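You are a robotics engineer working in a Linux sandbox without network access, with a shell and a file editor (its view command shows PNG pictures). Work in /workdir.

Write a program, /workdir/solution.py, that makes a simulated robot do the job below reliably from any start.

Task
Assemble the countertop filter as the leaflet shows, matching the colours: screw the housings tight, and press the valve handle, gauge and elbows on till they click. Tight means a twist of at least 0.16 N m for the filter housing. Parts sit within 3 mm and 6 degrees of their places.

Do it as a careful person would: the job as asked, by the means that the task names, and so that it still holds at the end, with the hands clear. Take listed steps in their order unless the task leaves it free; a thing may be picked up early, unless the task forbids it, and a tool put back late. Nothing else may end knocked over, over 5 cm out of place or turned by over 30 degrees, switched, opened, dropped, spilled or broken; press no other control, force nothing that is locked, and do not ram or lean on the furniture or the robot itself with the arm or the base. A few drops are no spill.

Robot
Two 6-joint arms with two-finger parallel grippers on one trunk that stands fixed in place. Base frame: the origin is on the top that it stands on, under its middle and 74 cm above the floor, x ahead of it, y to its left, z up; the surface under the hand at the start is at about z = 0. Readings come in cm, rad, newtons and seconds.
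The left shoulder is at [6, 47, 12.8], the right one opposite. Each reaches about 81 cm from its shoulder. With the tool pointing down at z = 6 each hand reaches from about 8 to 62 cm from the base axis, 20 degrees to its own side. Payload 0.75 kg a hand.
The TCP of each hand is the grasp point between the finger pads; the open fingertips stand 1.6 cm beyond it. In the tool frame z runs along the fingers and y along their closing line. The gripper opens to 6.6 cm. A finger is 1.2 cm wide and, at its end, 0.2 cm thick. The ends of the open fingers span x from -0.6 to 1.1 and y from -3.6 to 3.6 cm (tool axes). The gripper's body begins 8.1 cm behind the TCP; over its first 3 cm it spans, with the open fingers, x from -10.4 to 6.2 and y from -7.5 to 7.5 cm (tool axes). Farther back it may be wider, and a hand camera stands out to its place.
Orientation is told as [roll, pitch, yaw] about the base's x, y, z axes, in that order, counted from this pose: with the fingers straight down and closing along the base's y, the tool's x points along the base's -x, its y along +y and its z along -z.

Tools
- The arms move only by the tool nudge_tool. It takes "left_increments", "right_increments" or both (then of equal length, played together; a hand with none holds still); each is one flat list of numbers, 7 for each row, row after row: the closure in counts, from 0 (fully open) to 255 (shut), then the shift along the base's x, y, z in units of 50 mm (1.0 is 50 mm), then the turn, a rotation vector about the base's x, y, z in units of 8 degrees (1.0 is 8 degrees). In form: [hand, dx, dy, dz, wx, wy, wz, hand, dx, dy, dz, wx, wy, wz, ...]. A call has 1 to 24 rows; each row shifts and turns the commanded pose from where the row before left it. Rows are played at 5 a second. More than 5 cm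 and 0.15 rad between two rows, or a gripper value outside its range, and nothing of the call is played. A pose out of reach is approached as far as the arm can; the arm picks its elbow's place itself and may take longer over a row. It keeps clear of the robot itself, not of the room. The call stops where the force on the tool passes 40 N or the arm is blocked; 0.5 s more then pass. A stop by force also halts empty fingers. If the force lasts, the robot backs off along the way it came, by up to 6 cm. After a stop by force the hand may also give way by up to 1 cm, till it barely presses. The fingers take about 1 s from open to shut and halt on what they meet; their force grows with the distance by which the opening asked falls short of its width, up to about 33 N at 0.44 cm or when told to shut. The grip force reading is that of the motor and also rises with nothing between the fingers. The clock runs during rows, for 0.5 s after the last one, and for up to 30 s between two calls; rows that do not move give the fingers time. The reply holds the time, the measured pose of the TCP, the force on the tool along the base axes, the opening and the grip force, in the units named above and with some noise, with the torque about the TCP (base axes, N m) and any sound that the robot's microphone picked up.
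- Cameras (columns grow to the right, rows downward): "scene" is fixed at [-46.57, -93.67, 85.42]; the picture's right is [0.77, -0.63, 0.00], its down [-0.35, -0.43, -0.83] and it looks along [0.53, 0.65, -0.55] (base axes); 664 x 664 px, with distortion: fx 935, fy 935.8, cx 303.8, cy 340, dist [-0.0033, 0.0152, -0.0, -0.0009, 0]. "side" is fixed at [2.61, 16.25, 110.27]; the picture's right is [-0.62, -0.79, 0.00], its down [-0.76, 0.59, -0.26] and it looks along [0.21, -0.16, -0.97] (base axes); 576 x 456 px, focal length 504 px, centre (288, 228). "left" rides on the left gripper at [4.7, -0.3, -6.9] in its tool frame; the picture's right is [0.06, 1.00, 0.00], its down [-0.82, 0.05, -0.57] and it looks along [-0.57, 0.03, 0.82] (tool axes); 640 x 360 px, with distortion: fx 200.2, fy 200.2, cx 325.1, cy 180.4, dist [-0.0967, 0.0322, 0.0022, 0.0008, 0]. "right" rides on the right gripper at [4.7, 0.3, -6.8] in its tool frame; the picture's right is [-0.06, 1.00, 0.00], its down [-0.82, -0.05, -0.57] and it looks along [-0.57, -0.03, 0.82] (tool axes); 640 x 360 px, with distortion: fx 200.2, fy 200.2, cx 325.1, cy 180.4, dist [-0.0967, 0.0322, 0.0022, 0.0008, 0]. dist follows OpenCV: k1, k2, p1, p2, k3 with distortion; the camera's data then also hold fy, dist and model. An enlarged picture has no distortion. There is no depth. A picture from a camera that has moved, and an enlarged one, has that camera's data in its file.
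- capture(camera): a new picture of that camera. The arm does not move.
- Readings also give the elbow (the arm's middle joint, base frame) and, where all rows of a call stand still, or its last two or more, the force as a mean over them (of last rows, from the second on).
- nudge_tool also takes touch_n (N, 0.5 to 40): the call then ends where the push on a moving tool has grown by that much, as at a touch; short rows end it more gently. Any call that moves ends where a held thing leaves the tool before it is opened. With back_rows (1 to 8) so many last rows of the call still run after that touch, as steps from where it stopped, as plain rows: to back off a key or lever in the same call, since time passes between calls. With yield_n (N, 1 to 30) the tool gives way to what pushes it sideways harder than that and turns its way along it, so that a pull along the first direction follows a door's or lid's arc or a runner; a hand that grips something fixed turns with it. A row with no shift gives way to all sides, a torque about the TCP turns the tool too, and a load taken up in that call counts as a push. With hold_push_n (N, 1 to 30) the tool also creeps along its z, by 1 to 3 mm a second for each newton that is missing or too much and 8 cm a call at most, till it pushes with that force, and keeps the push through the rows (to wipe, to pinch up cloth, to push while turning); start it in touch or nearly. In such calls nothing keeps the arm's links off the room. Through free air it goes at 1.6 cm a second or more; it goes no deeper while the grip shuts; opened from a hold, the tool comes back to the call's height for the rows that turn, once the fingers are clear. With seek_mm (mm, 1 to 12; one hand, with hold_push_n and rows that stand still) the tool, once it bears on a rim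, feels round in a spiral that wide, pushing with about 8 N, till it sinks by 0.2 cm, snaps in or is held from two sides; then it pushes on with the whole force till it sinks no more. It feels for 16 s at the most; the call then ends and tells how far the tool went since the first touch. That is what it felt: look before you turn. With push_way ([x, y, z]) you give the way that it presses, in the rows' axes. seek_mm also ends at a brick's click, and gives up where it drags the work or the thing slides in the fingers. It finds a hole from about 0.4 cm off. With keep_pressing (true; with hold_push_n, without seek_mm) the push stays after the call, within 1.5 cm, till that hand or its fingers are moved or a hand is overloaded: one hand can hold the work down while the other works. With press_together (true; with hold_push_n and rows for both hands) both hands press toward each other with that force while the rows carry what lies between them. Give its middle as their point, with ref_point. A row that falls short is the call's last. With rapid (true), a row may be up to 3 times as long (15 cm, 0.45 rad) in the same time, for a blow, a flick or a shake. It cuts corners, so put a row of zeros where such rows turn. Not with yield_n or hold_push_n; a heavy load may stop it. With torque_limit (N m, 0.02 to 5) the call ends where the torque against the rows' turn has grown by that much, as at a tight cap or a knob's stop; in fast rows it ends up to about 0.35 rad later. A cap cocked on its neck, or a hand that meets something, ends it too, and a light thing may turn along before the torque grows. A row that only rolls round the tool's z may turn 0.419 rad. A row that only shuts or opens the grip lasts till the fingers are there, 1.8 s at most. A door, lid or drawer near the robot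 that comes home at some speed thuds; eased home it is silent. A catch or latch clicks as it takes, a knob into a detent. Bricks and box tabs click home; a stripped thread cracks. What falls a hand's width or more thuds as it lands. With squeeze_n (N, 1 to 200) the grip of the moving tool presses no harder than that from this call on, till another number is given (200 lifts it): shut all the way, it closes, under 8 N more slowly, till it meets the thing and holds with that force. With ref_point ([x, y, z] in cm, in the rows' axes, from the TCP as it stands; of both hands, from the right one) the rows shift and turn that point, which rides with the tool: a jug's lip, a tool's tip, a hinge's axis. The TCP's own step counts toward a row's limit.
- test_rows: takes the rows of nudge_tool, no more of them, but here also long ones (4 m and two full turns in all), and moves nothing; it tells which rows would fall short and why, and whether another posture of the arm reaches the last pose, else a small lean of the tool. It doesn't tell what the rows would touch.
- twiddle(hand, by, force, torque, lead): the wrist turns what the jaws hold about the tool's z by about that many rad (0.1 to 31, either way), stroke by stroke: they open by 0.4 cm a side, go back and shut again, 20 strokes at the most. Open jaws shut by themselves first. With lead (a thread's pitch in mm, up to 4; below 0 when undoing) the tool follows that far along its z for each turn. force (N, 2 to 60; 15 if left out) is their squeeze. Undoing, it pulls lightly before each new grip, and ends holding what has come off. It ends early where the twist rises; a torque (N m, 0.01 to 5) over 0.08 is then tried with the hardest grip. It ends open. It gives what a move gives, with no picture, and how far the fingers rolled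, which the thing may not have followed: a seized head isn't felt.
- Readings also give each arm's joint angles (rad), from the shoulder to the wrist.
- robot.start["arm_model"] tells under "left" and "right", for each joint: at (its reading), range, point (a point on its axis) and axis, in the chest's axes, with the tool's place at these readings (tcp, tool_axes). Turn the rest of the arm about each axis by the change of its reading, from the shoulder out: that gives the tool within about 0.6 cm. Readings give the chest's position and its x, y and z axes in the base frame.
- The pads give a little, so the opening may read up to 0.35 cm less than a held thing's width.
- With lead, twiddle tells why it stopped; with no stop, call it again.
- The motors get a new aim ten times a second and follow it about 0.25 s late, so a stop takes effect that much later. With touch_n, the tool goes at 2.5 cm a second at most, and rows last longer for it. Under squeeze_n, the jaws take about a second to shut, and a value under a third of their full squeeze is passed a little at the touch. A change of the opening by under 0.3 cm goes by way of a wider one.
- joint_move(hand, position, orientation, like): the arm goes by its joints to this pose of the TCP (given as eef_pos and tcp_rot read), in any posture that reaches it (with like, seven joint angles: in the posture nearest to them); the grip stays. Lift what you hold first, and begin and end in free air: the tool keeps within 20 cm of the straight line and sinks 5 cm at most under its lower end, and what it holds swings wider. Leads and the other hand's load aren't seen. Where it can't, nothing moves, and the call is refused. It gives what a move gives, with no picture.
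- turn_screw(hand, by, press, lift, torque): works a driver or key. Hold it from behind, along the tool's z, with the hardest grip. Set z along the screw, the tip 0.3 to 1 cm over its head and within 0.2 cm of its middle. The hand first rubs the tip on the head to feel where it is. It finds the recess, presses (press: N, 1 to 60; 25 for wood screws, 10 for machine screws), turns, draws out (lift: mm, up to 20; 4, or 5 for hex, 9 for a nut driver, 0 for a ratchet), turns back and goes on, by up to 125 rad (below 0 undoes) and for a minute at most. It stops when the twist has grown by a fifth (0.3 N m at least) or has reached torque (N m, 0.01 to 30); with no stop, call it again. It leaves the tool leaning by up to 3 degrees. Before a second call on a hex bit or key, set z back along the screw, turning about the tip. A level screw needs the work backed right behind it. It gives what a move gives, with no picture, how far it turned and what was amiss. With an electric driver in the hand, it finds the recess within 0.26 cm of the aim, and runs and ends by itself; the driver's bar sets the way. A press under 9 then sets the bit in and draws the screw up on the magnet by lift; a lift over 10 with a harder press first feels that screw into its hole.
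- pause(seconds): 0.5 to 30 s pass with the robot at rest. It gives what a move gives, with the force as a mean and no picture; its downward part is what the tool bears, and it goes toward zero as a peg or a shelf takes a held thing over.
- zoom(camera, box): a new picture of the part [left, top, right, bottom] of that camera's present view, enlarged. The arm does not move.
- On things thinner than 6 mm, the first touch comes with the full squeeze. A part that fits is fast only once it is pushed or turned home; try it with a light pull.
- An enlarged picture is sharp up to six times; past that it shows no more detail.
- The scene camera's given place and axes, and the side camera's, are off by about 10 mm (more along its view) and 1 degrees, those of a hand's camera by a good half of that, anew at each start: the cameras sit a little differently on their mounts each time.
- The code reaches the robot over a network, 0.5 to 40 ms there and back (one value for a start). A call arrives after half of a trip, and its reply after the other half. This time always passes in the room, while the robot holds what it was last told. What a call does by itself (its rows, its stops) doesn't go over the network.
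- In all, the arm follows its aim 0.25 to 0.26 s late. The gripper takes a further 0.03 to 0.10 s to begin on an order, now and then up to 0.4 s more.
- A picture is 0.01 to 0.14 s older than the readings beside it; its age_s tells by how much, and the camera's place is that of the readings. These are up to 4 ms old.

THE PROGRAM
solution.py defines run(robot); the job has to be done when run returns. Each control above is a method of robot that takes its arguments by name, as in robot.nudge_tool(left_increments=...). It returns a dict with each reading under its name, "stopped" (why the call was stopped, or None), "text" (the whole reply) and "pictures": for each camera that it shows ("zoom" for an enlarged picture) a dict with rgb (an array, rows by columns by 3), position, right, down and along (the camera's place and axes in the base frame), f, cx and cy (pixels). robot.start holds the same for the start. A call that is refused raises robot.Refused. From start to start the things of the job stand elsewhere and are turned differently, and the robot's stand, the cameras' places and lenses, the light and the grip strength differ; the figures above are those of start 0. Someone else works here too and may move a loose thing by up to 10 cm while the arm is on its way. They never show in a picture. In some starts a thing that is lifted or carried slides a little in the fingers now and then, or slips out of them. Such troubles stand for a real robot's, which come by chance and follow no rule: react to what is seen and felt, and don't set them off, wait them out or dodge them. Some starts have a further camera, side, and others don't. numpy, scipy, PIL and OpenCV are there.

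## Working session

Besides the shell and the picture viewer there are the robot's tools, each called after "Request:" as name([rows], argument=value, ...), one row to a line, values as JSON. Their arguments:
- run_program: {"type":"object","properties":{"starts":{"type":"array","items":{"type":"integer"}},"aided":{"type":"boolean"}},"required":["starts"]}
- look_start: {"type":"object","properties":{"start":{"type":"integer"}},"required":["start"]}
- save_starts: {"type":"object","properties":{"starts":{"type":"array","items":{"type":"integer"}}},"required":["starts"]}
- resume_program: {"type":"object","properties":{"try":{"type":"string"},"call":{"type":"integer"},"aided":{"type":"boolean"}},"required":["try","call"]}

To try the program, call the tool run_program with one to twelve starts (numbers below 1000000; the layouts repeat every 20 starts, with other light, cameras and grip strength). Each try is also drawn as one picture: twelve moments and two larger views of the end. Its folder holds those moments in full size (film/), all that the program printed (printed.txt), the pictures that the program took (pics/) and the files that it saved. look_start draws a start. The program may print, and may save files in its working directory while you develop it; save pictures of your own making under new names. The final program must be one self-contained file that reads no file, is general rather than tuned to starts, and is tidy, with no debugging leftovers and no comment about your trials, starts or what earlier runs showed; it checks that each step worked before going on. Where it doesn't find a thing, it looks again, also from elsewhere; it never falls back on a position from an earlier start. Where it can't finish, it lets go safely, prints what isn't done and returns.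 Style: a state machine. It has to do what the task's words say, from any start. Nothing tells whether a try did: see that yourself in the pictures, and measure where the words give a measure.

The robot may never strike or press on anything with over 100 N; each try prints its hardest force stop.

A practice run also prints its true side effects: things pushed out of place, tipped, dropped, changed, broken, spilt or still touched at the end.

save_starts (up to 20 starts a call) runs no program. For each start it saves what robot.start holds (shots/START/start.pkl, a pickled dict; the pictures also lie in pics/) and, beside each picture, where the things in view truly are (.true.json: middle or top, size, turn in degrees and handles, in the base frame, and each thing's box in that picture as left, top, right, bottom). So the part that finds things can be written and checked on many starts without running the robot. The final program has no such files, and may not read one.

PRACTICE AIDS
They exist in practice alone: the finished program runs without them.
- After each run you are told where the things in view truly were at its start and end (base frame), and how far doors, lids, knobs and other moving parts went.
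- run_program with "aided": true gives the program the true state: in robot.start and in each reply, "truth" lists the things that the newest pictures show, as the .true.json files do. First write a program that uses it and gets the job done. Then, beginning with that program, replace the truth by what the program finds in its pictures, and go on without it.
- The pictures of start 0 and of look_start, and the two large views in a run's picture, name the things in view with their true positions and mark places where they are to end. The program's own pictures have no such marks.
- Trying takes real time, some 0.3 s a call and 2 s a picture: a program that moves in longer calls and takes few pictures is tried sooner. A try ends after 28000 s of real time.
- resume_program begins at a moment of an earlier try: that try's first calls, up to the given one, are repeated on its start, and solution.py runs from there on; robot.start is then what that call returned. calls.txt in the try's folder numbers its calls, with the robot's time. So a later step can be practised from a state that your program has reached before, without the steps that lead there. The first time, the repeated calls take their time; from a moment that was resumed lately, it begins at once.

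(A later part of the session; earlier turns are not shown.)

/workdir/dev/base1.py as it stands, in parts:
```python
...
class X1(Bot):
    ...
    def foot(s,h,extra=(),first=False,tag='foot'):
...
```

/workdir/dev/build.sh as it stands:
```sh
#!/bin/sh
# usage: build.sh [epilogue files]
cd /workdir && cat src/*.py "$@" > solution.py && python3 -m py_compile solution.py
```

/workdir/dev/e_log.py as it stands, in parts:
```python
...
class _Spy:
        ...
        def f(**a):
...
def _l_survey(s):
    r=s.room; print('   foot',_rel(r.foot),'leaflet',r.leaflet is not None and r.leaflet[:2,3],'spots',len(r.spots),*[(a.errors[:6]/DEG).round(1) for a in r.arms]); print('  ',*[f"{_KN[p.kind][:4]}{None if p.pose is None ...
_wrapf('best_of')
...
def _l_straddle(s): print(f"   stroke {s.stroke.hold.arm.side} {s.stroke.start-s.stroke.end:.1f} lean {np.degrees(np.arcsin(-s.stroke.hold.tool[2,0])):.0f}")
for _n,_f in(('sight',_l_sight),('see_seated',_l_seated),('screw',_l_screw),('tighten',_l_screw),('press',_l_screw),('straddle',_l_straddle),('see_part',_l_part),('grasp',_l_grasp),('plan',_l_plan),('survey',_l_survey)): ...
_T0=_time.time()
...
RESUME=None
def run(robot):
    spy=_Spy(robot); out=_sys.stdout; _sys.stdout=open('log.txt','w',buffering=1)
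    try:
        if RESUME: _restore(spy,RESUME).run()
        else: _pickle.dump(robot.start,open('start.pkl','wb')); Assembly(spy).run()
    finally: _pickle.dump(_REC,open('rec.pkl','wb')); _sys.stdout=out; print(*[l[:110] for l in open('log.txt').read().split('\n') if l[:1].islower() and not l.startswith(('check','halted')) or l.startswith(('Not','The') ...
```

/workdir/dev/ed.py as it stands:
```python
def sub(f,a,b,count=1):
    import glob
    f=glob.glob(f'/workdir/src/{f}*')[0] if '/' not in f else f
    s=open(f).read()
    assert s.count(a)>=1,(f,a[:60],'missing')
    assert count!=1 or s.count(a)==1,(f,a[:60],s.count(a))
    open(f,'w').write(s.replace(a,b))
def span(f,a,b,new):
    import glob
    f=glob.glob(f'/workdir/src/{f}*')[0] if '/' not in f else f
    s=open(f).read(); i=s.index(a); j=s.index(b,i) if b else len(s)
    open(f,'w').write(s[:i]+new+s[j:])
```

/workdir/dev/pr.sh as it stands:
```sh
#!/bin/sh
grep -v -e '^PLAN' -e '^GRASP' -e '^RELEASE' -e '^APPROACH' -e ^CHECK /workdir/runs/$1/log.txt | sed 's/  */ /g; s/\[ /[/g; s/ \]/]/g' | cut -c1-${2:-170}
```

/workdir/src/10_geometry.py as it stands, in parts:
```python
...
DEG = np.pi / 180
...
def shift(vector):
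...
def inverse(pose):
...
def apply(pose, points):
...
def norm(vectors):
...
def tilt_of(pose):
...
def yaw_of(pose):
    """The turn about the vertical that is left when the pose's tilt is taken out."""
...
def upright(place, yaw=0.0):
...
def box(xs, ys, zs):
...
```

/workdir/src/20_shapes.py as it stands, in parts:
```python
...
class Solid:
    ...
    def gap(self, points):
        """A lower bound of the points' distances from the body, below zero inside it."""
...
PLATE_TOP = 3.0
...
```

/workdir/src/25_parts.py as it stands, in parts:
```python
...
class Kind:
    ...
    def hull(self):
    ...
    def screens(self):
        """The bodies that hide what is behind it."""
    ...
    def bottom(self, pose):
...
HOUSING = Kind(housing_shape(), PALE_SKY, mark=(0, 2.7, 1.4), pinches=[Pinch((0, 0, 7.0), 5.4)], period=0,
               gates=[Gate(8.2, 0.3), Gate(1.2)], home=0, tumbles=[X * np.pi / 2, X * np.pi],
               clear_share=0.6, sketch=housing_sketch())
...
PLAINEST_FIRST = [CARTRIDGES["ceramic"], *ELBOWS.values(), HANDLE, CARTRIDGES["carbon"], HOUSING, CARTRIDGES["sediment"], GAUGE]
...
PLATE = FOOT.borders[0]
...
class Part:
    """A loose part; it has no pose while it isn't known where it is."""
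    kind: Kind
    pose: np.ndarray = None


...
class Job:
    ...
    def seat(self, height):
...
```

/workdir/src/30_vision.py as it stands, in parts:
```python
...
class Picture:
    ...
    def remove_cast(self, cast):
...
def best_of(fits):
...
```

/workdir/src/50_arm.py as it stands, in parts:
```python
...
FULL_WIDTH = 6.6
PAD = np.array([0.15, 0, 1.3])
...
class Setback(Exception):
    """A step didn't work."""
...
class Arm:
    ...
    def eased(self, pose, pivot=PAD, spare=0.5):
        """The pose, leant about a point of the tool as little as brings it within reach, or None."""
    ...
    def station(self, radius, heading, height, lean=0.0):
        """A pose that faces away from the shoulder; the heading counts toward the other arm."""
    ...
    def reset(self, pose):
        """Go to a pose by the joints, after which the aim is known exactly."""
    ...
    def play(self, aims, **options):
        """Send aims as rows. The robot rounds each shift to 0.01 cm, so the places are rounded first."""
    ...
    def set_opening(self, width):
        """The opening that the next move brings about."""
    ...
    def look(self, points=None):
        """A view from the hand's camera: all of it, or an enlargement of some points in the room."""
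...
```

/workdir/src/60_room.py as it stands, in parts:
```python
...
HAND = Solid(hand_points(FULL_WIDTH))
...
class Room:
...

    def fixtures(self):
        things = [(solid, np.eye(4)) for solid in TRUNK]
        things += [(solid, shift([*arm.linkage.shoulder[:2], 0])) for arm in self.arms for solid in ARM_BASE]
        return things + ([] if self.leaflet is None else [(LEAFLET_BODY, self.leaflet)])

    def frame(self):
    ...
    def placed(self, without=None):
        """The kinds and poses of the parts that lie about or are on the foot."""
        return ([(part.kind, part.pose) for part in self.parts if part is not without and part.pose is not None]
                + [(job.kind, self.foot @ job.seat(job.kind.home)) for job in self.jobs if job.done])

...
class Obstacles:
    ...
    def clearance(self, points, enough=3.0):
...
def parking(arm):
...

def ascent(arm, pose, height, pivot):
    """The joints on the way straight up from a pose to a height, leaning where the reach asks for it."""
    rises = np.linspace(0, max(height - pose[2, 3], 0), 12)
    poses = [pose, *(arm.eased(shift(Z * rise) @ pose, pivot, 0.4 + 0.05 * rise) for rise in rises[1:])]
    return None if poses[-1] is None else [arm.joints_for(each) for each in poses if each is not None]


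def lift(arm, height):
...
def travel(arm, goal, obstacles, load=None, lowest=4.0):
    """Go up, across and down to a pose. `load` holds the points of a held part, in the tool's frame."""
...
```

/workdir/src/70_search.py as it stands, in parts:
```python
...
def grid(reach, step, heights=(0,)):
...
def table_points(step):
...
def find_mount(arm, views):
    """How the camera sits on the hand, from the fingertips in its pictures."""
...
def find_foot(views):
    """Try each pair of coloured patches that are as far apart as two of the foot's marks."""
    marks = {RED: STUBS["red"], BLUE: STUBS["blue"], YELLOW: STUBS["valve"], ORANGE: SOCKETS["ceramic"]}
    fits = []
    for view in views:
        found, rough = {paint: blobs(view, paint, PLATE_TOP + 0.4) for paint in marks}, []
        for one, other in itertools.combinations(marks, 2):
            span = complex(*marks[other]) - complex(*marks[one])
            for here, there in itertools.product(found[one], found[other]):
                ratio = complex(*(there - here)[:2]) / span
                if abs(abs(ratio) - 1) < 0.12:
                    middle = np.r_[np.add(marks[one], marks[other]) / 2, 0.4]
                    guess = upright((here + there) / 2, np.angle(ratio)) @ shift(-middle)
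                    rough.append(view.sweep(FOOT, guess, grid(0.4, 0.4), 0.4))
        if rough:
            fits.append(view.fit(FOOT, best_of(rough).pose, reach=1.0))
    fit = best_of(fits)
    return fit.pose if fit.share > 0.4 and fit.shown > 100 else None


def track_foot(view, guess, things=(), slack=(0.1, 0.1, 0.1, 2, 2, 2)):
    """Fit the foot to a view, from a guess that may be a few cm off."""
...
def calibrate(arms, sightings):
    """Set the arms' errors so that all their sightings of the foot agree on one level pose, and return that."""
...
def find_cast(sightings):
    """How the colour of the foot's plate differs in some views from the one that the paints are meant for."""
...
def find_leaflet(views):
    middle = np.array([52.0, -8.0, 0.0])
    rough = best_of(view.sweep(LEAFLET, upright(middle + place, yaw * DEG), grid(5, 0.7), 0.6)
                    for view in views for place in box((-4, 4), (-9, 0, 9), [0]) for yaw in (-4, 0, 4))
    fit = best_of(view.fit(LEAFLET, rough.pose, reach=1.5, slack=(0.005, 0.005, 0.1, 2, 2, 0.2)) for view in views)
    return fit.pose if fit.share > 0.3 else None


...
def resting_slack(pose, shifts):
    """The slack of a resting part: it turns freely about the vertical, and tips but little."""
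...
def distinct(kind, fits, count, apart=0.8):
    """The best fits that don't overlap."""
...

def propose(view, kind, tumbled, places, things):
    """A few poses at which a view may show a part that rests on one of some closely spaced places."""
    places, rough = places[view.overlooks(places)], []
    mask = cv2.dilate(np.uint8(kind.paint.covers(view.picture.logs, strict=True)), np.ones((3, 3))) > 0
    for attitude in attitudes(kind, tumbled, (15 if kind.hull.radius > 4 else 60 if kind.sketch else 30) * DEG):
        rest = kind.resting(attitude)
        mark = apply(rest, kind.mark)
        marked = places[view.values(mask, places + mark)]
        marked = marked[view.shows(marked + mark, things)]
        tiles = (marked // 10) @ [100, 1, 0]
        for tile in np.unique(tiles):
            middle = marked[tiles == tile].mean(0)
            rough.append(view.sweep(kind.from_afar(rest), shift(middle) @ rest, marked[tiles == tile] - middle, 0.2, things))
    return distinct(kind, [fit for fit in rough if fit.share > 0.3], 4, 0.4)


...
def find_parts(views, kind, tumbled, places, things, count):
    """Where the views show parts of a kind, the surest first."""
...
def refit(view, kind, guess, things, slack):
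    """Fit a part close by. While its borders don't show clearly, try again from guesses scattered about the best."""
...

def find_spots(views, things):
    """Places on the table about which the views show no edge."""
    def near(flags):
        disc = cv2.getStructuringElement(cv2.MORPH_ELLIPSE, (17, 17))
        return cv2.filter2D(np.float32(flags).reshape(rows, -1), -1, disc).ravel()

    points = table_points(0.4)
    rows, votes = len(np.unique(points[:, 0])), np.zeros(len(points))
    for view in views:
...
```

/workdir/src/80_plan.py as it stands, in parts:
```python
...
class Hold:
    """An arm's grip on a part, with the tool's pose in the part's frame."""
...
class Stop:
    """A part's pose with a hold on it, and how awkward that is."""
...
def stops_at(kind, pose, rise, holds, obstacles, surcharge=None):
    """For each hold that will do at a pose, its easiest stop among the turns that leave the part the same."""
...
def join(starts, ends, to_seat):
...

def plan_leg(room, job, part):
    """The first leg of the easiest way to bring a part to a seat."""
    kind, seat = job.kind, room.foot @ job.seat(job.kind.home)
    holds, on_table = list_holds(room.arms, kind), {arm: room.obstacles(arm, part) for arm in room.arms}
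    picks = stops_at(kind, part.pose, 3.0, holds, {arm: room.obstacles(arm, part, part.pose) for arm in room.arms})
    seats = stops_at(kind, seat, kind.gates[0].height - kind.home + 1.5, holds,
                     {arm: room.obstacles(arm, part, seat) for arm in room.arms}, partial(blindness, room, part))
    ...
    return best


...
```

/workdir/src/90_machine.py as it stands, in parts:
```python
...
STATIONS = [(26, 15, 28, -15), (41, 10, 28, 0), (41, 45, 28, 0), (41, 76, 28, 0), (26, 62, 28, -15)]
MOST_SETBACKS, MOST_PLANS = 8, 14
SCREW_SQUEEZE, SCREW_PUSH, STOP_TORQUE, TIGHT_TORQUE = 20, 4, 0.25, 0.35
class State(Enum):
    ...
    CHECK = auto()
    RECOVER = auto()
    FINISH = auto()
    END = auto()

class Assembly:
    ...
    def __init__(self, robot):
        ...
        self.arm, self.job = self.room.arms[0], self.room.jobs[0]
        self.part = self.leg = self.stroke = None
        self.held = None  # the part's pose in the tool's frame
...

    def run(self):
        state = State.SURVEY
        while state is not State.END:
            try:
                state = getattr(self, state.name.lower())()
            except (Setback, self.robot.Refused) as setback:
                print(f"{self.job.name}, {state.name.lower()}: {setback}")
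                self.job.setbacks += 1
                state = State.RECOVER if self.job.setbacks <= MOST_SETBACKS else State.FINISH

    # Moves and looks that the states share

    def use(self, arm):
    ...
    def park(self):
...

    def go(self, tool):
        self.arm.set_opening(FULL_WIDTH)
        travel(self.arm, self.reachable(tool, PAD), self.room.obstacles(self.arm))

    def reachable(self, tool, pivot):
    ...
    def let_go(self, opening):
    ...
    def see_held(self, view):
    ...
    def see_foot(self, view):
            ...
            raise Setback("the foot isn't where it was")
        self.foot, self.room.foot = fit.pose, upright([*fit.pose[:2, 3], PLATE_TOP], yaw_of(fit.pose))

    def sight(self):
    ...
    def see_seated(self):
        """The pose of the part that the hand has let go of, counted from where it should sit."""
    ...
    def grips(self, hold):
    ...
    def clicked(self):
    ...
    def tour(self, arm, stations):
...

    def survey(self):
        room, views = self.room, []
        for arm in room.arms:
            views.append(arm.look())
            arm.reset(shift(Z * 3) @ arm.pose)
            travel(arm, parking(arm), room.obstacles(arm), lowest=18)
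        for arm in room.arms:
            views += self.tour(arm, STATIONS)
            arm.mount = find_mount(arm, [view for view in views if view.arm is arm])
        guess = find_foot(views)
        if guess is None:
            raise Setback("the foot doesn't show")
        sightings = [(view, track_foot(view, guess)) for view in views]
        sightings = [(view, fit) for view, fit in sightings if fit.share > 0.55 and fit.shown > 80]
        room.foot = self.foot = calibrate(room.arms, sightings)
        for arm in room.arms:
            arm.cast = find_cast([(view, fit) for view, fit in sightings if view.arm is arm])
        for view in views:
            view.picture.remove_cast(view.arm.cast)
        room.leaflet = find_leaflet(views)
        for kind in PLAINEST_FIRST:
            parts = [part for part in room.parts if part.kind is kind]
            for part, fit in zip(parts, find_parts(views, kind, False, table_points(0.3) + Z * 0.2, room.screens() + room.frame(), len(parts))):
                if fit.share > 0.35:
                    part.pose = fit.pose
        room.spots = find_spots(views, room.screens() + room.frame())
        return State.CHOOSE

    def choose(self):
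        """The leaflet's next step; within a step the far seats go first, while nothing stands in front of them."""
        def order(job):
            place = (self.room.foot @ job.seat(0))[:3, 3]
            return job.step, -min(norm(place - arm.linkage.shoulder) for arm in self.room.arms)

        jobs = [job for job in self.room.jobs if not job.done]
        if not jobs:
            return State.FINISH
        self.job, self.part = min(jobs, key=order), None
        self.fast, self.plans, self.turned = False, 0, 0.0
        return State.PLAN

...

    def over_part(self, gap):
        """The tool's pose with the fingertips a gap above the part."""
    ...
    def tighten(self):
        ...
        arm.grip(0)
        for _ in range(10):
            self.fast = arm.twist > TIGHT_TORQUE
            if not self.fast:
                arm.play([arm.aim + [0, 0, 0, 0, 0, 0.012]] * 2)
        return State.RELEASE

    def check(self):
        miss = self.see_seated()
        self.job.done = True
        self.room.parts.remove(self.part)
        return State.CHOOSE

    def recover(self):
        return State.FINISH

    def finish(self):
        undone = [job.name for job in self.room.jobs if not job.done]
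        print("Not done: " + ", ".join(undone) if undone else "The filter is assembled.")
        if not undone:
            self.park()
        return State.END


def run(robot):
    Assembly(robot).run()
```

```bash
cd /workdir/dev && python3 - <<'E'
from ed import *
sub('25','''    """A loose part; it has no pose while it isn't known where it is."""
    kind: Kind
    pose: np.ndarray = None
''','''    """A loose part; while it is lost, its pose is only the place at which to begin looking."""
    kind: Kind
    pose: np.ndarray = None
    lost: bool = True
''')
sub('60','part is not without and part.pose is not None]','part is not without and not part.lost]')
sub('60','''def ascent(arm''','''def lookouts(room, place):
    """Arms and poses from which to look for a thing: close together about a place, and farther apart away from it."""
    options, chosen = [], []
    for arm in room.arms:
        obstacles = room.obstacles(arm)
        for radius, heading in itertools.product(range(18, 52, 3), range(-40, 125, 6)):
            pose = arm.eased(arm.station(radius, heading * DEG, 19, (radius - 44) * 0.8 * DEG))
            if pose is not None and obstacles.clearance(apply(pose, HAND.points)) > 2.5:
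                options.append((norm((apply(pose, Z * 19) - place)[:2]), arm, pose))
    for distance, arm, pose in sorted(options, key=lambda option: option[0]):
        if all(norm(apply(pose - other, Z * 19)) > min(7 + 0.4 * distance, 20) for _, other in chosen):
            chosen.append((arm, pose))
    return chosen


def ascent(arm''')
sub('70','''def find_spots(''','''def identify(arm, kind, guess, things):
    """Take a close look at a place where a part may rest in any way."""
    middle = apply(guess, kind.hull.middle)
    view = arm.look(middle + box(*[(-kind.hull.radius - 1, kind.hull.radius + 1)] * 2, (-2, 2)))
    places = grid(2.1, 0.3) + [*middle[:2], kind.bottom(guess)]
    fits = [fit for tumbled in (False, True) for fit in propose(view, kind, tumbled, places, things, 0)]
    return best_of(refit(view, kind, view.fit(kind.shape, fit.pose, things, slack=[0.2] * 3 + [0.6] * 3).pose, things,
                         resting_slack(fit.pose, 1.0)) for fit in fits)


def find_spots(''')
sub('70','def propose(view, kind, tumbled, places, things):','def propose(view, kind, tumbled, places, things, apart=0.4):')
sub('70','if fit.share > 0.3], 4, 0.4)','if fit.share > 0.3], 4, apart)')
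sub('80','''def plan_leg(room, job, part):
    """The first leg of the easiest way to bring a part to a seat."""
''','''def plan_leg(room, job, part, held=None, regrip=False):
    """The first leg of the easiest way to bring a part to a seat, from where it rests or from the hold it is in."""
''')
sub('80','''    picks = stops_at(kind, part.pose, 3.0, holds, {arm: room.obstacles(arm, part, part.pose) for arm in room.arms})
''','''    if held:
        picks, holds = {held: Stop(0.0, held, part.pose)}, holds + [held] * (not regrip)
    else:
        picks = stops_at(kind, part.pose, 3.0, holds, {arm: room.obstacles(arm, part, part.pose) for arm in room.arms})
''')
span('90','    def survey(self)','    def over_part','''    def survey(self):
        """Look the table over, from other stations after each setback, and learn the arms' errors from the foot."""
        room, views = self.room, []
        for arm in room.arms:
            if arm.adrift:
                views.append(arm.look())
                arm.reset(shift(Z * 3) @ arm.pose)
            travel(arm, parking(arm), room.obstacles(arm), lowest=18)
        for arm in room.arms:
            views += self.tour(arm, np.add(STATIONS, np.sin(self.job.setbacks * np.arange(2, 6)) * [3, 8, 2, 4]))
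            arm.mount = find_mount(arm, [view for view in views if view.arm is arm])
        guess = find_foot(views)
        room.put_foot(guess)
        sightings = [(view, track_foot(view, guess, room.screens())) for view in views]
        sightings = [(view, fit) for view, fit in sightings if fit.share > 0.55 and fit.shown > 80]
        if len({view.arm for view, _ in sightings}) < len(room.arms):
            raise Setback("the foot doesn't show to both hands")
        room.foot = self.foot = calibrate(room.arms, sightings)
        for arm in room.arms:
            cast = find_cast([(view, fit) for view, fit in sightings if view.arm is arm])
            arm.cast = arm.cast + cast
            for view in (view for view in views if view.arm is arm):
                view.picture.remove_cast(cast)
        room.leaflet = find_leaflet(views)
        self.take_stock(views)
        return State.CHOOSE

    def take_stock(self, views):
        room = self.room
        room.parts = [Part(job.kind, room.foot) for job in room.jobs if not job.done]
        for kind in PLAINEST_FIRST:
            parts = [part for part in room.parts if part.kind is kind]
            fits = find_parts(views, kind, False, table_points(0.3) + Z * 0.2, room.screens() + room.frame(), len(parts))
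            for part, fit in zip(parts, [fit for fit in fits if fit.share > 0.35]):
                part.pose, part.lost = fit.pose, False
        room.spots = find_spots(views, room.screens() + room.frame())

    def choose(self):
        """The leaflet's next step; within a step the far seats go first, while nothing stands in front of them."""
        def order(job):
            place = (self.room.foot @ job.seat(0))[:3, 3]
            return job.step, -min(norm(place - arm.linkage.shoulder) for arm in self.room.arms)

        jobs = [job for job in self.room.jobs if not job.done]
        if not jobs:
            return State.FINISH
        self.job, self.part = min(jobs, key=order), None
        self.fast, self.plans, self.turned = False, 0, 0.0
        return State.PLAN

    def search(self):
        """Look for the lost part on the table and on the plate, from one lookout after another."""
        room, part, kind = self.room, self.part, self.job.kind
        places = table_points(0.3) + Z * 0.2
        places[PLATE.gap(apply(inverse(room.foot), places + Z)) < 0, 2] = PLATE_TOP
        for arm, pose in lookouts(room, part.pose[:3, 3]):
            self.use(arm)
            self.go(pose, lowest=15)
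            view, things = arm.look(), room.screens() + room.frame()
            rough = [fit for tumbled in (False, True) for fit in find_parts([view], kind, tumbled, places, things, 2)]
            fit = best_of(identify(arm, kind, fit.pose, things) for fit in distinct(kind, rough, 3, 0.4) if fit.share > 0.25)
            if fit.share > 0.8 * kind.clear_share:
                part.pose, part.lost = fit.pose, False
                return State.PLAN
        raise Setback("the part doesn't show anywhere")

    def plan(self):
        parts = [part for part in self.room.parts if part.kind is self.job.kind]
        self.plans += 1
        if self.plans > MOST_PLANS:
            return State.FINISH
        for self.part in parts:
            if self.part.lost:
                return State.SEARCH
        self.leg, self.part = min(((plan_leg(self.room, self.job, part), part) for part in parts), key=lambda pair: pair[0].effort)
        if self.leg.effort == np.inf:
            raise Setback("no hand can bring the part to its seat")
        return State.APPROACH

''')
sub('70','''    fit = best_of(fits)
    return fit.pose if fit.share > 0.4 and fit.shown > 100 else None
''','''    fit = best_of(fits)
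    if fit.share < 0.4 or fit.shown < 100:
        raise Setback("the foot doesn't show")
    return fit.pose
''')
sub('70','''    return fit.pose if fit.share > 0.3 else None
''','''    if fit.share < 0.3:
        raise Setback("the leaflet doesn't show")
    return fit.pose
''')
sub('60','''    def fixtures(self):''','''    def put_foot(self, pose):
        self.foot = upright([*pose[:2, 3], PLATE_TOP], yaw_of(pose))

    def fixtures(self):''')
sub('90','''        self.foot, self.room.foot = fit.pose, upright([*fit.pose[:2, 3], PLATE_TOP], yaw_of(fit.pose))
''','''        self.foot = fit.pose
        self.room.put_foot(fit.pose)
''')
sub('90','''    def go(self, tool):
        self.arm.set_opening(FULL_WIDTH)
        travel(self.arm, self.reachable(tool, PAD), self.room.obstacles(self.arm))''','''    def go(self, tool, lowest=4.0):
        self.arm.set_opening(FULL_WIDTH)
        travel(self.arm, self.reachable(tool, PAD), self.room.obstacles(self.arm), lowest=lowest)''')
span('90','    def run(self)','    # Moves and','''    def run(self):
        state = State.SURVEY
        while state is not State.END:
            try:
                state = getattr(self, state.name.lower())()
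            except (Setback, self.robot.Refused) as setback:
                print(f"{self.job.name}, {state.name.lower()}: {setback}")
                self.job.setbacks += 1
                self.failed, state = state, State.RECOVER if self.job.setbacks <= MOST_SETBACKS else State.FINISH

''')
sub('90','self.part = self.leg = self.stroke = None','self.part = self.leg = self.stroke = self.failed = None')
span('90','    def check(self)','def run(robot)','''    def check(self):
        kind, miss = self.job.kind, self.see_seated()
        if kind is HOUSING and not self.fast:
            return State.STRADDLE
        sits = norm(miss[:2, 3]) < 0.3 and miss[2, 3] < 0.4 and max(tilt_of(miss), bool(kind.period) * abs(yaw_of(miss))) < 6 * DEG
        if not sits or kind.home and not self.fast:
            raise Setback("the part isn't home")
        self.job.done = True
        self.room.parts.remove(self.part)
        return State.CHOOSE

    def recover(self):
        """Get the hand into free air, and go on from what is known of the part."""
        arm, part = self.arm, self.part
        if self.failed is State.SURVEY:
            return State.SURVEY
        if self.held is not None:
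            part.pose = arm.pose @ self.held
            self.fast = self.failed in (State.INSERT, State.PRESS) and self.clicked()
            if self.grips(self.leg.start.hold) and not self.fast:
                return State.REROUTE
        self.let_go(FULL_WIDTH if self.held is None else self.leg.start.hold.pinch.opening)
        if self.failed is not State.CHECK and norm((inverse(self.foot @ self.job.seat(0)) @ part.pose)[:2, 3]) < 1:
            return State.CHECK
        part.lost = True
        return State.SEARCH if self.job.setbacks % 4 else State.SURVEY

    def reroute(self):
        """Plan anew for the part as it now lies in the hand; every other time it is set down and taken afresh."""
        arm, kind = self.arm, self.job.kind
        lift(arm, arm.pose[2, 3] - kind.bottom(self.part.pose) + PLATE_TOP + kind.gates[0].height + 3)
        self.see_held(arm.look())
        hold = Hold(arm, self.leg.start.hold.pinch, inverse(self.held))
        leg = plan_leg(self.room, self.job, self.part, hold, regrip=self.job.setbacks % 2 == 0)
        if leg.effort == np.inf:
            raise Setback("the part can't be set down")
        self.leg = leg
        return State.INSERT if leg.to_seat else State.SET_DOWN

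    def finish(self):
        undone = [job.name for job in self.room.jobs if not job.done]
        print("Not done: " + ", ".join(undone) if undone else "The filter is assembled.")
        if not undone:
            self.park()
        return State.END


''')
sub('90','''    RECOVER = auto()
''','''    RECOVER = auto()
    REROUTE = auto()
''')
sub('90','''        for _ in range(10):
            self.fast = arm.twist > TIGHT_TORQUE
            if not self.fast:
                arm.play([arm.aim + [0, 0, 0, 0, 0, 0.012]] * 2)
''','''        for _ in range(16):
            if arm.twist < TIGHT_TORQUE:
                arm.play([arm.aim + [0, 0, 0, 0, 0, 0.02]] * 2)
        self.fast = arm.twist >= TIGHT_TORQUE
''')
sub('90','MOST_SETBACKS, MOST_PLANS = 8, 14','MOST_SETBACKS, MOST_PLANS = 3, 14')
L='/workdir/dev/e_log.py'
sub(L,'None if p.pose is None else','None if p.lost else')
sub(L,"for _n,_f in(('sight',_l_sight)","""_identify=identify
def identify(arm,kind,guess,things):
    t=_time.time(); f=_identify(arm,kind,guess,things); print(f"   identify {apply(guess,kind.hull.middle)} -> {apply(f.pose,kind.hull.middle)} tilt {tilt_of(f.pose)/DEG:.0f} sh {f.share:.2f} {_time.time()-t:.0f}s"); return f
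for _n,_f in(('sight',_l_sight)""")
E
./build.sh dev/e_log.py
```

```text
(no output)
```

Request:
run_program(starts=[1,2,7,8], aided=true)

```text
start 1: the program ran to its end; ended at 952 s after 514 calls; force stops 0; side effects: wf elbow out is still touched; picture: runs/023_start1/film.png
truly, at the start (base frame, cm): filter foot middle [32.2, -9.3, 2.7], turned -92.0 degrees; sediment cartridge middle [16.2, 32.8, 4.1], turned 67.0 degrees; carbon cartridge middle [27.1, 39.6, 4.1], turned -82.0 degrees; ceramic cartridge middle [36.5, 9.6, 4.5], turned 82.0 degrees; filter housing middle [17.1, -25.0, 4.7], turned 66.0 degrees; filter housing middle [30.0, -44.9, 5.1], turned -40.0 degrees; filter housing middle [39.2, -43.7, 5.1], turned -92.0 degrees; valve handle middle [16.9, -17.8, 0.8], turned 149.0 degrees; pressure gauge middle [35.7, 26.1, 1.8], turned -19.0 degrees; red elbow middle [13.5, 25.3, 1.6], turned -23.0 degrees; blue elbow middle [39.4, 37.0, 1.6], turned 144.0 degrees; teal parts tray middle [30.5, 19.0, 0.7], turned -90.0 degrees; filter leaflet middle [57.1, -14.4, 13.3], turned -90.0 degrees; beige parts tray middle [29.8, -44.3, 0.6], turned -85.0 degrees
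truly, at the end (base frame, cm): filter foot middle [32.2, -9.3, 2.7], turned -92.0 degrees; sediment cartridge middle [35.3, -0.7, 7.1], turned -84.0 degrees; carbon cartridge middle [35.0, -9.4, 7.1], turned -131.0 degrees; ceramic cartridge middle [34.7, -18.2, 7.1], turned -84.0 degrees; filter housing middle [34.6, -18.3, 7.7], turned 65.0 degrees; filter housing middle [35.0, -9.5, 7.7], turned 56.0 degrees; filter housing middle [35.4, -0.7, 7.7], turned 165.0 degrees; valve handle middle [28.2, -4.8, 4.3], turned 86.0 degrees; pressure gauge middle [27.8, -13.6, 4.9], turned -102.0 degrees; red elbow middle [28.0, 3.0, 5.1], turned -93.0 degrees; blue elbow middle [13.2, 0.0, 5.0], turned 29.0 degrees; teal parts tray middle [30.5, 19.0, 0.7], turned -90.0 degrees
blue elbow, grasp: the part isn't where it was
blue elbow, grasp: the part isn't where it was
blue elbow, grasp: the part isn't where it was
blue elbow, grasp: the part doesn't show in the hand
Not done: blue elbow

start 2: the program ran to its end; ended at 1083 s after 668 calls; force stops 0; side effects: none; picture: runs/023_start2/film.png
truly, at the start (base frame, cm): filter foot middle [31.5, -1.2, 2.7], turned -180.0 degrees; sediment cartridge middle [44.3, 42.4, 4.1], turned -27.0 degrees; carbon cartridge middle [30.4, 24.6, 4.5], turned 105.0 degrees; ceramic cartridge middle [40.2, 17.2, 4.5], turned 21.0 degrees; filter housing middle [35.7, -39.6, 5.1], turned 34.0 degrees; filter housing middle [19.4, -14.6, 4.7], turned 154.0 degrees; filter housing middle [34.9, -21.5, 4.7], turned 104.0 degrees; valve handle middle [41.9, -42.4, 1.2], turned 64.0 degrees; pressure gauge middle [34.5, -13.0, 1.4], turned -69.0 degrees; red elbow middle [21.7, 41.2, 1.6], turned -125.0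 degrees; blue elbow middle [18.5, 27.6, 1.6], turned 7.0 degrees; beige parts tray middle [32.8, -39.9, 0.6], turned -97.0 degrees; teal parts tray middle [35.5, 24.0, 0.7], turned -90.0 degrees; filter leaflet middle [62.7, -6.1, 13.3], turned -89.0 degrees
truly, at the end (base frame, cm): filter foot middle [31.2, 0.2, 2.7], turned 175.0 degrees; sediment cartridge middle [39.7, -3.4, 7.1], turned 141.0 degrees; carbon cartridge middle [31.0, -2.7, 7.1], turned 90.0 degrees; ceramic cartridge middle [22.2, -1.8, 7.1], turned -20.0 degrees; filter housing middle [39.7, -3.4, 7.7], turned -77.0 degrees; filter housing middle [30.9, -2.6, 7.7], turned 121.0 degrees; filter housing middle [22.2, -1.7, 7.7], turned 113.0 degrees; valve handle middle [36.0, 4.0, 4.3], turned -6.0 degrees; pressure gauge middle [27.2, 4.8, 4.9], turned 164.0 degrees; red elbow middle [43.8, 3.7, 5.1], turned 174.0 degrees; blue elbow middle [19.5, 6.1, 5.1], turned 174.0 degrees; beige parts tray middle [32.8, -39.9, 0.6], turned -97.0 degrees; teal parts tray middle [35.5, 24.0, 0.7], turned -90.0 degrees; blue checked towel middle [42.7, -69.3, 1.6], its own corners [[29.2, -68.2, 0.1], [33.7, -75.6, 0.5], [56.6, -68.1, 0.3], [46.4, -55.6, 0.1]], 30% lying open; green napkin middle [14.7, -68.6, 1.8], its own corners [[11.7, -67.0, 0.1], [10.7, -79.1, 1.0], [24.3, -68.1, 5.1], [21.7, -60.9, 0.1]], 30% lying open
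housing of the sediment cartridge, grasp: stopped in row 5 (right hand): the held thing left the tool; the com
housing of the carbon cartridge, approach: the part isn't where it was
housing of the ceramic cartridge, grasp: stopped in row 5 (right hand): the held thing left the tool; the comm
red elbow, insert: the part doesn't go down
The filter is assembled.

start 7: the program ran to its end; ended at 781 s after 428 calls; force stops 0; side effects: none; picture: runs/023_start7/film.png
truly, at the start (base frame, cm): filter foot middle [29.3, 0.7, 2.7], turned 172.0 degrees; sediment cartridge middle [46.8, 27.1, 4.5], turned -49.0 degrees; carbon cartridge middle [41.1, 16.0, 4.5], turned -4.0 degrees; ceramic cartridge middle [17.1, 14.0, 4.1], turned -164.0 degrees; filter housing middle [32.2, -17.2, 4.7], turned 177.0 degrees; filter housing middle [40.1, -18.3, 4.7], turned 0.0 degrees; filter housing middle [31.2, -48.2, 5.1], turned 118.0 degrees; valve handle middle [21.8, -22.2, 0.8], turned 165.0 degrees; pressure gauge middle [20.5, 38.7, 1.4], turned 95.0 degrees; red elbow middle [26.9, 18.8, 2.0], turned 73.0 degrees; blue elbow middle [31.6, 13.4, 2.0], turned -28.0 degrees; teal parts tray middle [35.5, 24.0, 0.7], turned -90.0 degrees; filter leaflet middle [62.0, -9.2, 13.3], turned -88.0 degrees; beige parts tray middle [34.0, -40.5, 0.6], turned -87.0 degrees
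truly, at the end (base frame, cm): filter foot middle [29.3, 0.6, 2.7], turned 172.0 degrees; sediment cartridge middle [37.7, -3.4, 7.1], turned -89.0 degrees; carbon cartridge middle [29.0, -2.1, 7.1], turned -75.0 degrees; ceramic cartridge middle [20.2, -0.9, 7.1], turned 97.0 degrees; filter housing middle [20.2, -0.9, 7.7], turned -129.0 degrees; filter housing middle [37.6, -3.4, 7.7], turned 36.0 degrees; filter housing middle [28.9, -2.2, 7.7], turned 160.0 degrees; valve handle middle [34.3, 4.2, 4.3], turned 172.0 degrees; pressure gauge middle [27.9, 40.4, 2.0], turned -111.0 degrees; red elbow middle [26.9, 18.8, 2.0], turned 73.0 degrees; blue elbow middle [31.6, 13.4, 2.0], turned -28.0 degrees; beige parts tray middle [34.0, -40.5, 0.6], turned -87.0 degrees; teal parts tray middle [35.5, 24.0, 0.7], turned -90.0 degrees; blue checked towel middle [42.7, -69.3, 1.6], its own corners [[29.3, -68.2, 0.1], [33.7, -75.6, 0.5], [56.6, -68.1, 0.3], [46.5, -55.6, 0.1]], 30% lying open; green napkin middle [14.8, -68.6, 1.8], its own corners [[11.7, -67.0, 0.1], [10.7, -79.1, 1.0], [24.3, -68.1, 5.1], [21.8, -60.9, 0.1]], 30% lying open
valve handle, set_down: stopped in row 1 (right hand): the held thing left the tool; the commanded pose is now
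gauge, approach: the part isn't where it was
gauge, grasp: the part isn't between the fingers
gauge, search: there is no clear way
gauge, search: there is no clear way
Not done: gauge, red elbow, blue elbow

start 8: the program ran to its end; ended at 905 s after 519 calls; force stops 2, the hardest at 40 N; side effects: none; picture: runs/023_start8/film.png
truly, at the start (base frame, cm): filter foot middle [39.8, -6.2, 2.7], turned 80.0 degrees; sediment cartridge middle [18.2, 9.8, 4.1], turned 111.0 degrees; carbon cartridge middle [43.6, 44.4, 4.1], turned -157.0 degrees; ceramic cartridge middle [34.0, 24.5, 4.5], turned -123.0 degrees; filter housing middle [33.6, -32.9, 5.1], turned -50.0 degrees; filter housing middle [33.8, -48.5, 5.1], turned -141.0 degrees; filter housing middle [22.1, -16.0, 4.7], turned -135.0 degrees; valve handle middle [22.5, -42.8, 1.2], turned 115.0 degrees; pressure gauge middle [19.8, 27.7, 1.4], turned -140.0 degrees; red elbow middle [45.0, 32.2, 2.0], turned 22.0 degrees; blue elbow middle [30.3, 19.6, 2.0], turned 88.0 degrees; teal parts tray middle [36.8, 23.7, 0.7], turned -90.0 degrees; filter leaflet middle [62.0, -6.9, 13.3], turned -90.0 degrees; beige parts tray middle [34.5, -40.2, 0.6], turned -80.0 degrees
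truly, at the end (base frame, cm): filter foot middle [39.0, -7.9, 2.7], turned 83.0 degrees; sediment cartridge middle [35.2, -16.3, 7.1], turned 59.0 degrees; carbon cartridge middle [36.3, -7.5, 7.1], turned 53.0 degrees; ceramic cartridge middle [37.4, 1.1, 7.1], turned -156.0 degrees; filter housing middle [36.2, -7.6, 7.7], turned -40.0 degrees; filter housing middle [37.3, 1.1, 7.7], turned -132.0 degrees; filter housing middle [35.2, -16.3, 7.7], turned -113.0 degrees; valve handle middle [42.7, -12.8, 4.3], turned 83.0 degrees; pressure gauge middle [43.7, -4.1, 4.9], turned 73.0 degrees; red elbow middle [42.3, -20.6, 5.1], turned 83.0 degrees; blue elbow middle [45.2, 3.6, 5.1], turned 81.0 degrees; beige parts tray middle [34.5, -40.2, 0.6], turned -80.0 degrees; teal parts tray middle [36.8, 23.7, 0.7], turned -90.0 degrees; blue checked towel middle [42.7, -69.3, 1.6], its own corners [[29.3, -68.2, 0.1], [33.7, -75.6, 0.5], [56.6, -68.1, 0.3], [46.5, -55.6, 0.1]], 30% lying open; green napkin middle [14.8, -68.6, 1.8], its own corners [[11.7, -67.0, 0.1], [10.7, -79.1, 1.0], [24.3, -68.1, 5.1], [21.8, -60.9, 0.1]], 30% lying open
valve handle, grasp: stopped in row 1 (right hand): the force on the tool passed its limit at 40 N (the readin
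valve handle, grasp: stopped in row 1 (right hand): the force on the tool passed its limit at 40 N (the readin
The filter is assembled.
```

```bash
cd /workdir; ls runs | tail -4; for r in $(ls runs | tail -4); do grep real runs/$r/log.txt | tail -1; done
```

```text
023_start1
023_start2
023_start7
023_start8
FINISH blue elbow call 514 t 952 real 1553
FINISH blue elbow call 667 t 1078 real 1810
FINISH gauge call 428 t 781 real 1295
FINISH red elbow call 518 t 902 real 1469
```

```bash
cd /workdir; dev/pr.sh 023_start1 | sed -n '/INSERT gauge/,$p' | cut -c1-150
```

```text
INSERT gauge call 396 t 752 real 1263
 399 sight [-0.09 0.42 4.6] tilt[0.2 0.1] yaw -0.4 sh 0.96 foot 0.78/246 d 0.020 Fz 1 TRUE [-0.07 0.45 4.6] yaw -11.0
 401 sight [-0.13 0.22 3.02] tilt[0.1 0.3] yaw -0.4 sh 0.96 foot 0.79/252 d 0.017 Fz 1 TRUE [-0.16 0.25 3.] yaw -11.0
 403 sight [-0.1 0. 2.17] tilt[-0.1 0.9] yaw 0.5 sh 0.96 foot 0.84/262 d 0.015 Fz 0 TRUE [-0.05 0.05 2.1] yaw -10.0
 405 sight [-0.08 0.14 2.15] tilt[-0.1 0.7] yaw -0.3 sh 0.96 foot 0.84/261 d 0.016 Fz 2 TRUE [-0.06 0.15 2.1] yaw -11.0
 407 sight [0.01 0.09 2.1] tilt[-0.4 0.9] yaw 0.4 sh 0.96 foot 0.85/267 d 0.015 Fz -0 TRUE [0.04 0.15 2.1] yaw -10.0
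 409 sight [0. 0.06 1.98] tilt[-0.3 0.8] yaw -0.4 sh 0.97 foot 0.84/264 d 0.015 Fz 1 TRUE [0.05 0.05 2.] yaw -10.0
 411 sight [0.02 -0.03 0.56] tilt[-0.1 0.8] yaw 0.3 sh 0.96 foot 0.85/265 d 0.013 Fz 4 TRUE [0.05 -0.05 0.5] yaw -10.0
PRESS gauge call 411 t 770 real 1292
 ! 412 None snap ['heard: snap']
 twist 0.09 F [2. 3.3 0.7] turned 0.0 fast True
 416 seated [0. -0.04 -0.06] tilt[-0. -0.4] yaw 0.4 sh 0.96 foot 0.81/254 pad [0.01 -0.06 6.71] TRUE [0.05 -0.05 0.5] yaw -10.0
 plan left w 1.7 lean -10 eff 1.9=0.3+1.5 from [14.8 26.1 0.1] to SEAT[29.4 3. 3.5]
 420 part [14.74 25.55 -0.41] tilt[0.8 0.1] yaw -22.4 sh 0.87 miss [-1.12 0.11 6.03]
 422 part [14.81 25.59 -0.16] tilt[1. -0.6] yaw -22.5 sh 0.84 miss [-0.26 -0.02 2.03]
 424 part [14.81 25.66 -0.12] tilt[0.5 -1.2] yaw -22.5 sh 0.79 miss [0.12 -0.08 0.17]
 426 part [14.8 25.64 -0.18] tilt[-0. -1.5] yaw -22.3 sh 0.82 miss [-0.1 -0.04 -0.02]
 429 held w 1.61 dev [-0.15 -0. -0.14][-1.8 0.2 0.] sh 0.72
INSERT red elbow call 429 t 798 real 1328
 431 sight [-0.14 0.18 4.73] tilt[0.4 -0.2] yaw 0.1 sh 0.84 foot 0.68/169 d 0.028 Fz -1 TRUE [-0.15 0.3 4.8] yaw 0.0
 433 sight [0.07 0.03 3.1] tilt[-0.6 -0.2] yaw 0.3 sh 0.85 foot 0.72/161 d 0.025 Fz 1 TRUE [0.05 0.1 3.2] yaw 0.0
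 435 sight [-0.02 -0.01 2.11] tilt[-0.5 -0.3] yaw -0.4 sh 0.85 foot 0.79/163 d 0.026 Fz 1 TRUE [-0.04 0.1 2.2] yaw -1.0
 ! 436 None snap ['heard: snap']
 437 sight [0.01 0.02 0.47] tilt[-0.3 -0.4] yaw -0.2 sh 0.84 foot 0.79/156 d 0.024 Fz 8 TRUE [0.06 0.1 0.5] yaw -1.0
PRESS red elbow call 437 t 807 real 1349
 twist 0.03 F [-0.8 2.9 -0.2] turned 0.0 fast True
 441 seated [-0.01 -0.03 -0.14] tilt[-0. -0.3] yaw -0.7 sh 0.93 foot 0.71/199 pad [0.26 0.14 6.81] TRUE [0.06 0.1 0.5] yaw -1.0
 plan left w 1.7 lean 0 eff 5.7=0.1+0.0 from [40.1 36.5 0.1] to [13.7 0.6 0.]
 444 part [40.57 36.49 -0.24] tilt[0.7 0.7] yaw 144.3 sh 0.93 miss [-0.31 -0.51 5.7]
 446 part [40.61 36.51 -0.28] tilt[1.6 1.1] yaw 143.9 sh 0.94 miss [-0.28 -0.02 2.63]
 448 part [40.6 36.5 -0.18] tilt[2. 1.3] yaw 144.0 sh 0.89 miss [-0.17 0.13 -0.11]
 450 part [40.61 36.46 -0.19] tilt[1.9 1.5] yaw 144.0 sh 0.86 miss [-0.13 0.09 -0.1]
 452 part [40.58 36.48 -0.2] tilt[2.3 1.8] yaw 143.9 sh 0.87 miss [0.01 -0.05 -0.04]
 455 held w 1.61 dev [0.03 0.01 -0.06][1.2 0.8 0.7] sh 0.94
SET_DOWN blue elbow call 455 t 832 real 1386
 plan right w 1.7 lean -10 eff 2.1=0.4+1.8 from [13.7 0.5 0.] to SEAT[28.2 -21.6 3.5]
 464 part [13.7 0.72 -0.54] tilt[-0.2 -0.2] yaw 30.2 sh 0.71 miss [-1.04 0.26 5.91]
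 466 part [13.73 0.65 -0.65] tilt[-0. -0.] yaw 29.8 sh 0.60 miss [-0.62 -0.14 2.74]
 468 part [13.73 0.65 -0.65] tilt[-0. -0.] yaw 29.8 sh 0.46 miss [0.09 -0.01 -0.23]
 log error grasp ValueError('matmul: Input operand 1 does not have enough dimensions (has 0, gufunc core with signature (n?,k),(k,m?)->(n?,m?) require
blue elbow, grasp: the part isn't where it was
RECOVER blue elbow call 468 t 860 real 1421
SEARCH blue elbow call 470 t 863 real 1424
 identify [13.93 0.09 1.7] -> [13.95 0.37 0.98] tilt 4 sh 0.87 6s
 identify [13.13 0.31 1.04] -> [13.95 0.47 0.84] tilt 7 sh 0.92 6s
 plan right w 1.7 lean -10 eff 3.6=1.8+1.8 from [13.8 1.2 -0.7] to SEAT[28.2 -21.6 3.5]
 477 part [13.97 0.89 -0.81] tilt[-4.8 -5.4] yaw 28.8 sh 0.70 miss [-1.6 -0.79 5.41]
 479 part [14.01 0.87 -0.64] tilt[-5. -5.] yaw 28.6 sh 0.68 miss [-0.52 -0.29 2.48]
 481 part [13.95 0.93 -0.41] tilt[-5. -4.8] yaw 28.6 sh 0.54 miss [0.11 -0.12 -0.21]
 483 part [13.95 0.93 -0.41] tilt[-5. -4.8] yaw 28.6 sh 0.43 miss [-0.05 0.04 -0.13]
 log error grasp ValueError('matmul: Input operand 1 does not have enough dimensions (has 0, gufunc core with signature (n?,k),(k,m?)->(n?,m?) require
blue elbow, grasp: the part isn't where it was
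RECOVER blue elbow call 483 t 891 real 1467
SEARCH blue elbow call 485 t 894 real 1470
 identify [13.94 0.06 1.67] -> [13.94 0.43 0.85] tilt 7 sh 0.90 4s
 identify [14.58 0.64 1.04] -> [13.93 0.48 0.72] tilt 8 sh 0.92 4s
 plan right w 1.7 lean -10 eff 3.7=1.9+1.8 from [13.7 1.3 -0.7] to SEAT[28.2 -21.6 3.5]
 492 part [13.91 0.99 -0.81] tilt[-3.1 -7.5] yaw 28.6 sh 0.71 miss [-1.78 -0.62 5.2]
 494 part [13.88 1.03 -0.43] tilt[-3.2 -7.] yaw 28.9 sh 0.62 miss [-0.5 -0.45 2.33]
 496 part [13.88 1.02 -0.3] tilt[-3.5 -6.1] yaw 28.4 sh 0.50 miss [-0.07 -0.12 -0.11]
 498 part [13.88 1.02 -0.3] tilt[-3.5 -6.1] yaw 28.4 sh 0.44 miss [0.05 0.06 -0.12]
 log error grasp ValueError('matmul: Input operand 1 does not have enough dimensions (has 0, gufunc core with signature (n?,k),(k,m?)->(n?,m?) require
blue elbow, grasp: the part isn't where it was
RECOVER blue elbow call 498 t 919 real 1505
SEARCH blue elbow call 500 t 922 real 1508
 identify [13.9 0.08 1.69] -> [13.94 0.41 0.92] tilt 7 sh 0.94 5s
 identify [14.57 0.68 1.07] -> [13.93 0.46 0.86] tilt 8 sh 0.95 6s
 plan right w 1.7 lean -10 eff 3.7=1.9+1.8 from [13.7 1.2 -0.6] to SEAT[28.2 -21.6 3.5]
 507 part [13.96 0.91 -0.79] tilt[-4.4 -6.3] yaw 29.1 sh 0.70 miss [-1.64 -0.71 5.38]
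 509 part [13.99 0.9 -0.61] tilt[-4.6 -5.9] yaw 28.7 sh 0.65 miss [-0.64 -0.43 2.45]
 511 part [13.99 0.97 -0.4] tilt[-5. -5.3] yaw 28.3 sh 0.51 miss [0.02 -0.05 -0.18]
 514 held w 1.61 dev [0.02 0. -0.18][-0.4 -0.8 0.1] sh 0.36
blue elbow, grasp: the part doesn't show in the hand
FINISH blue elbow call 514 t 952 real 1553
Not done: blue elbow
```

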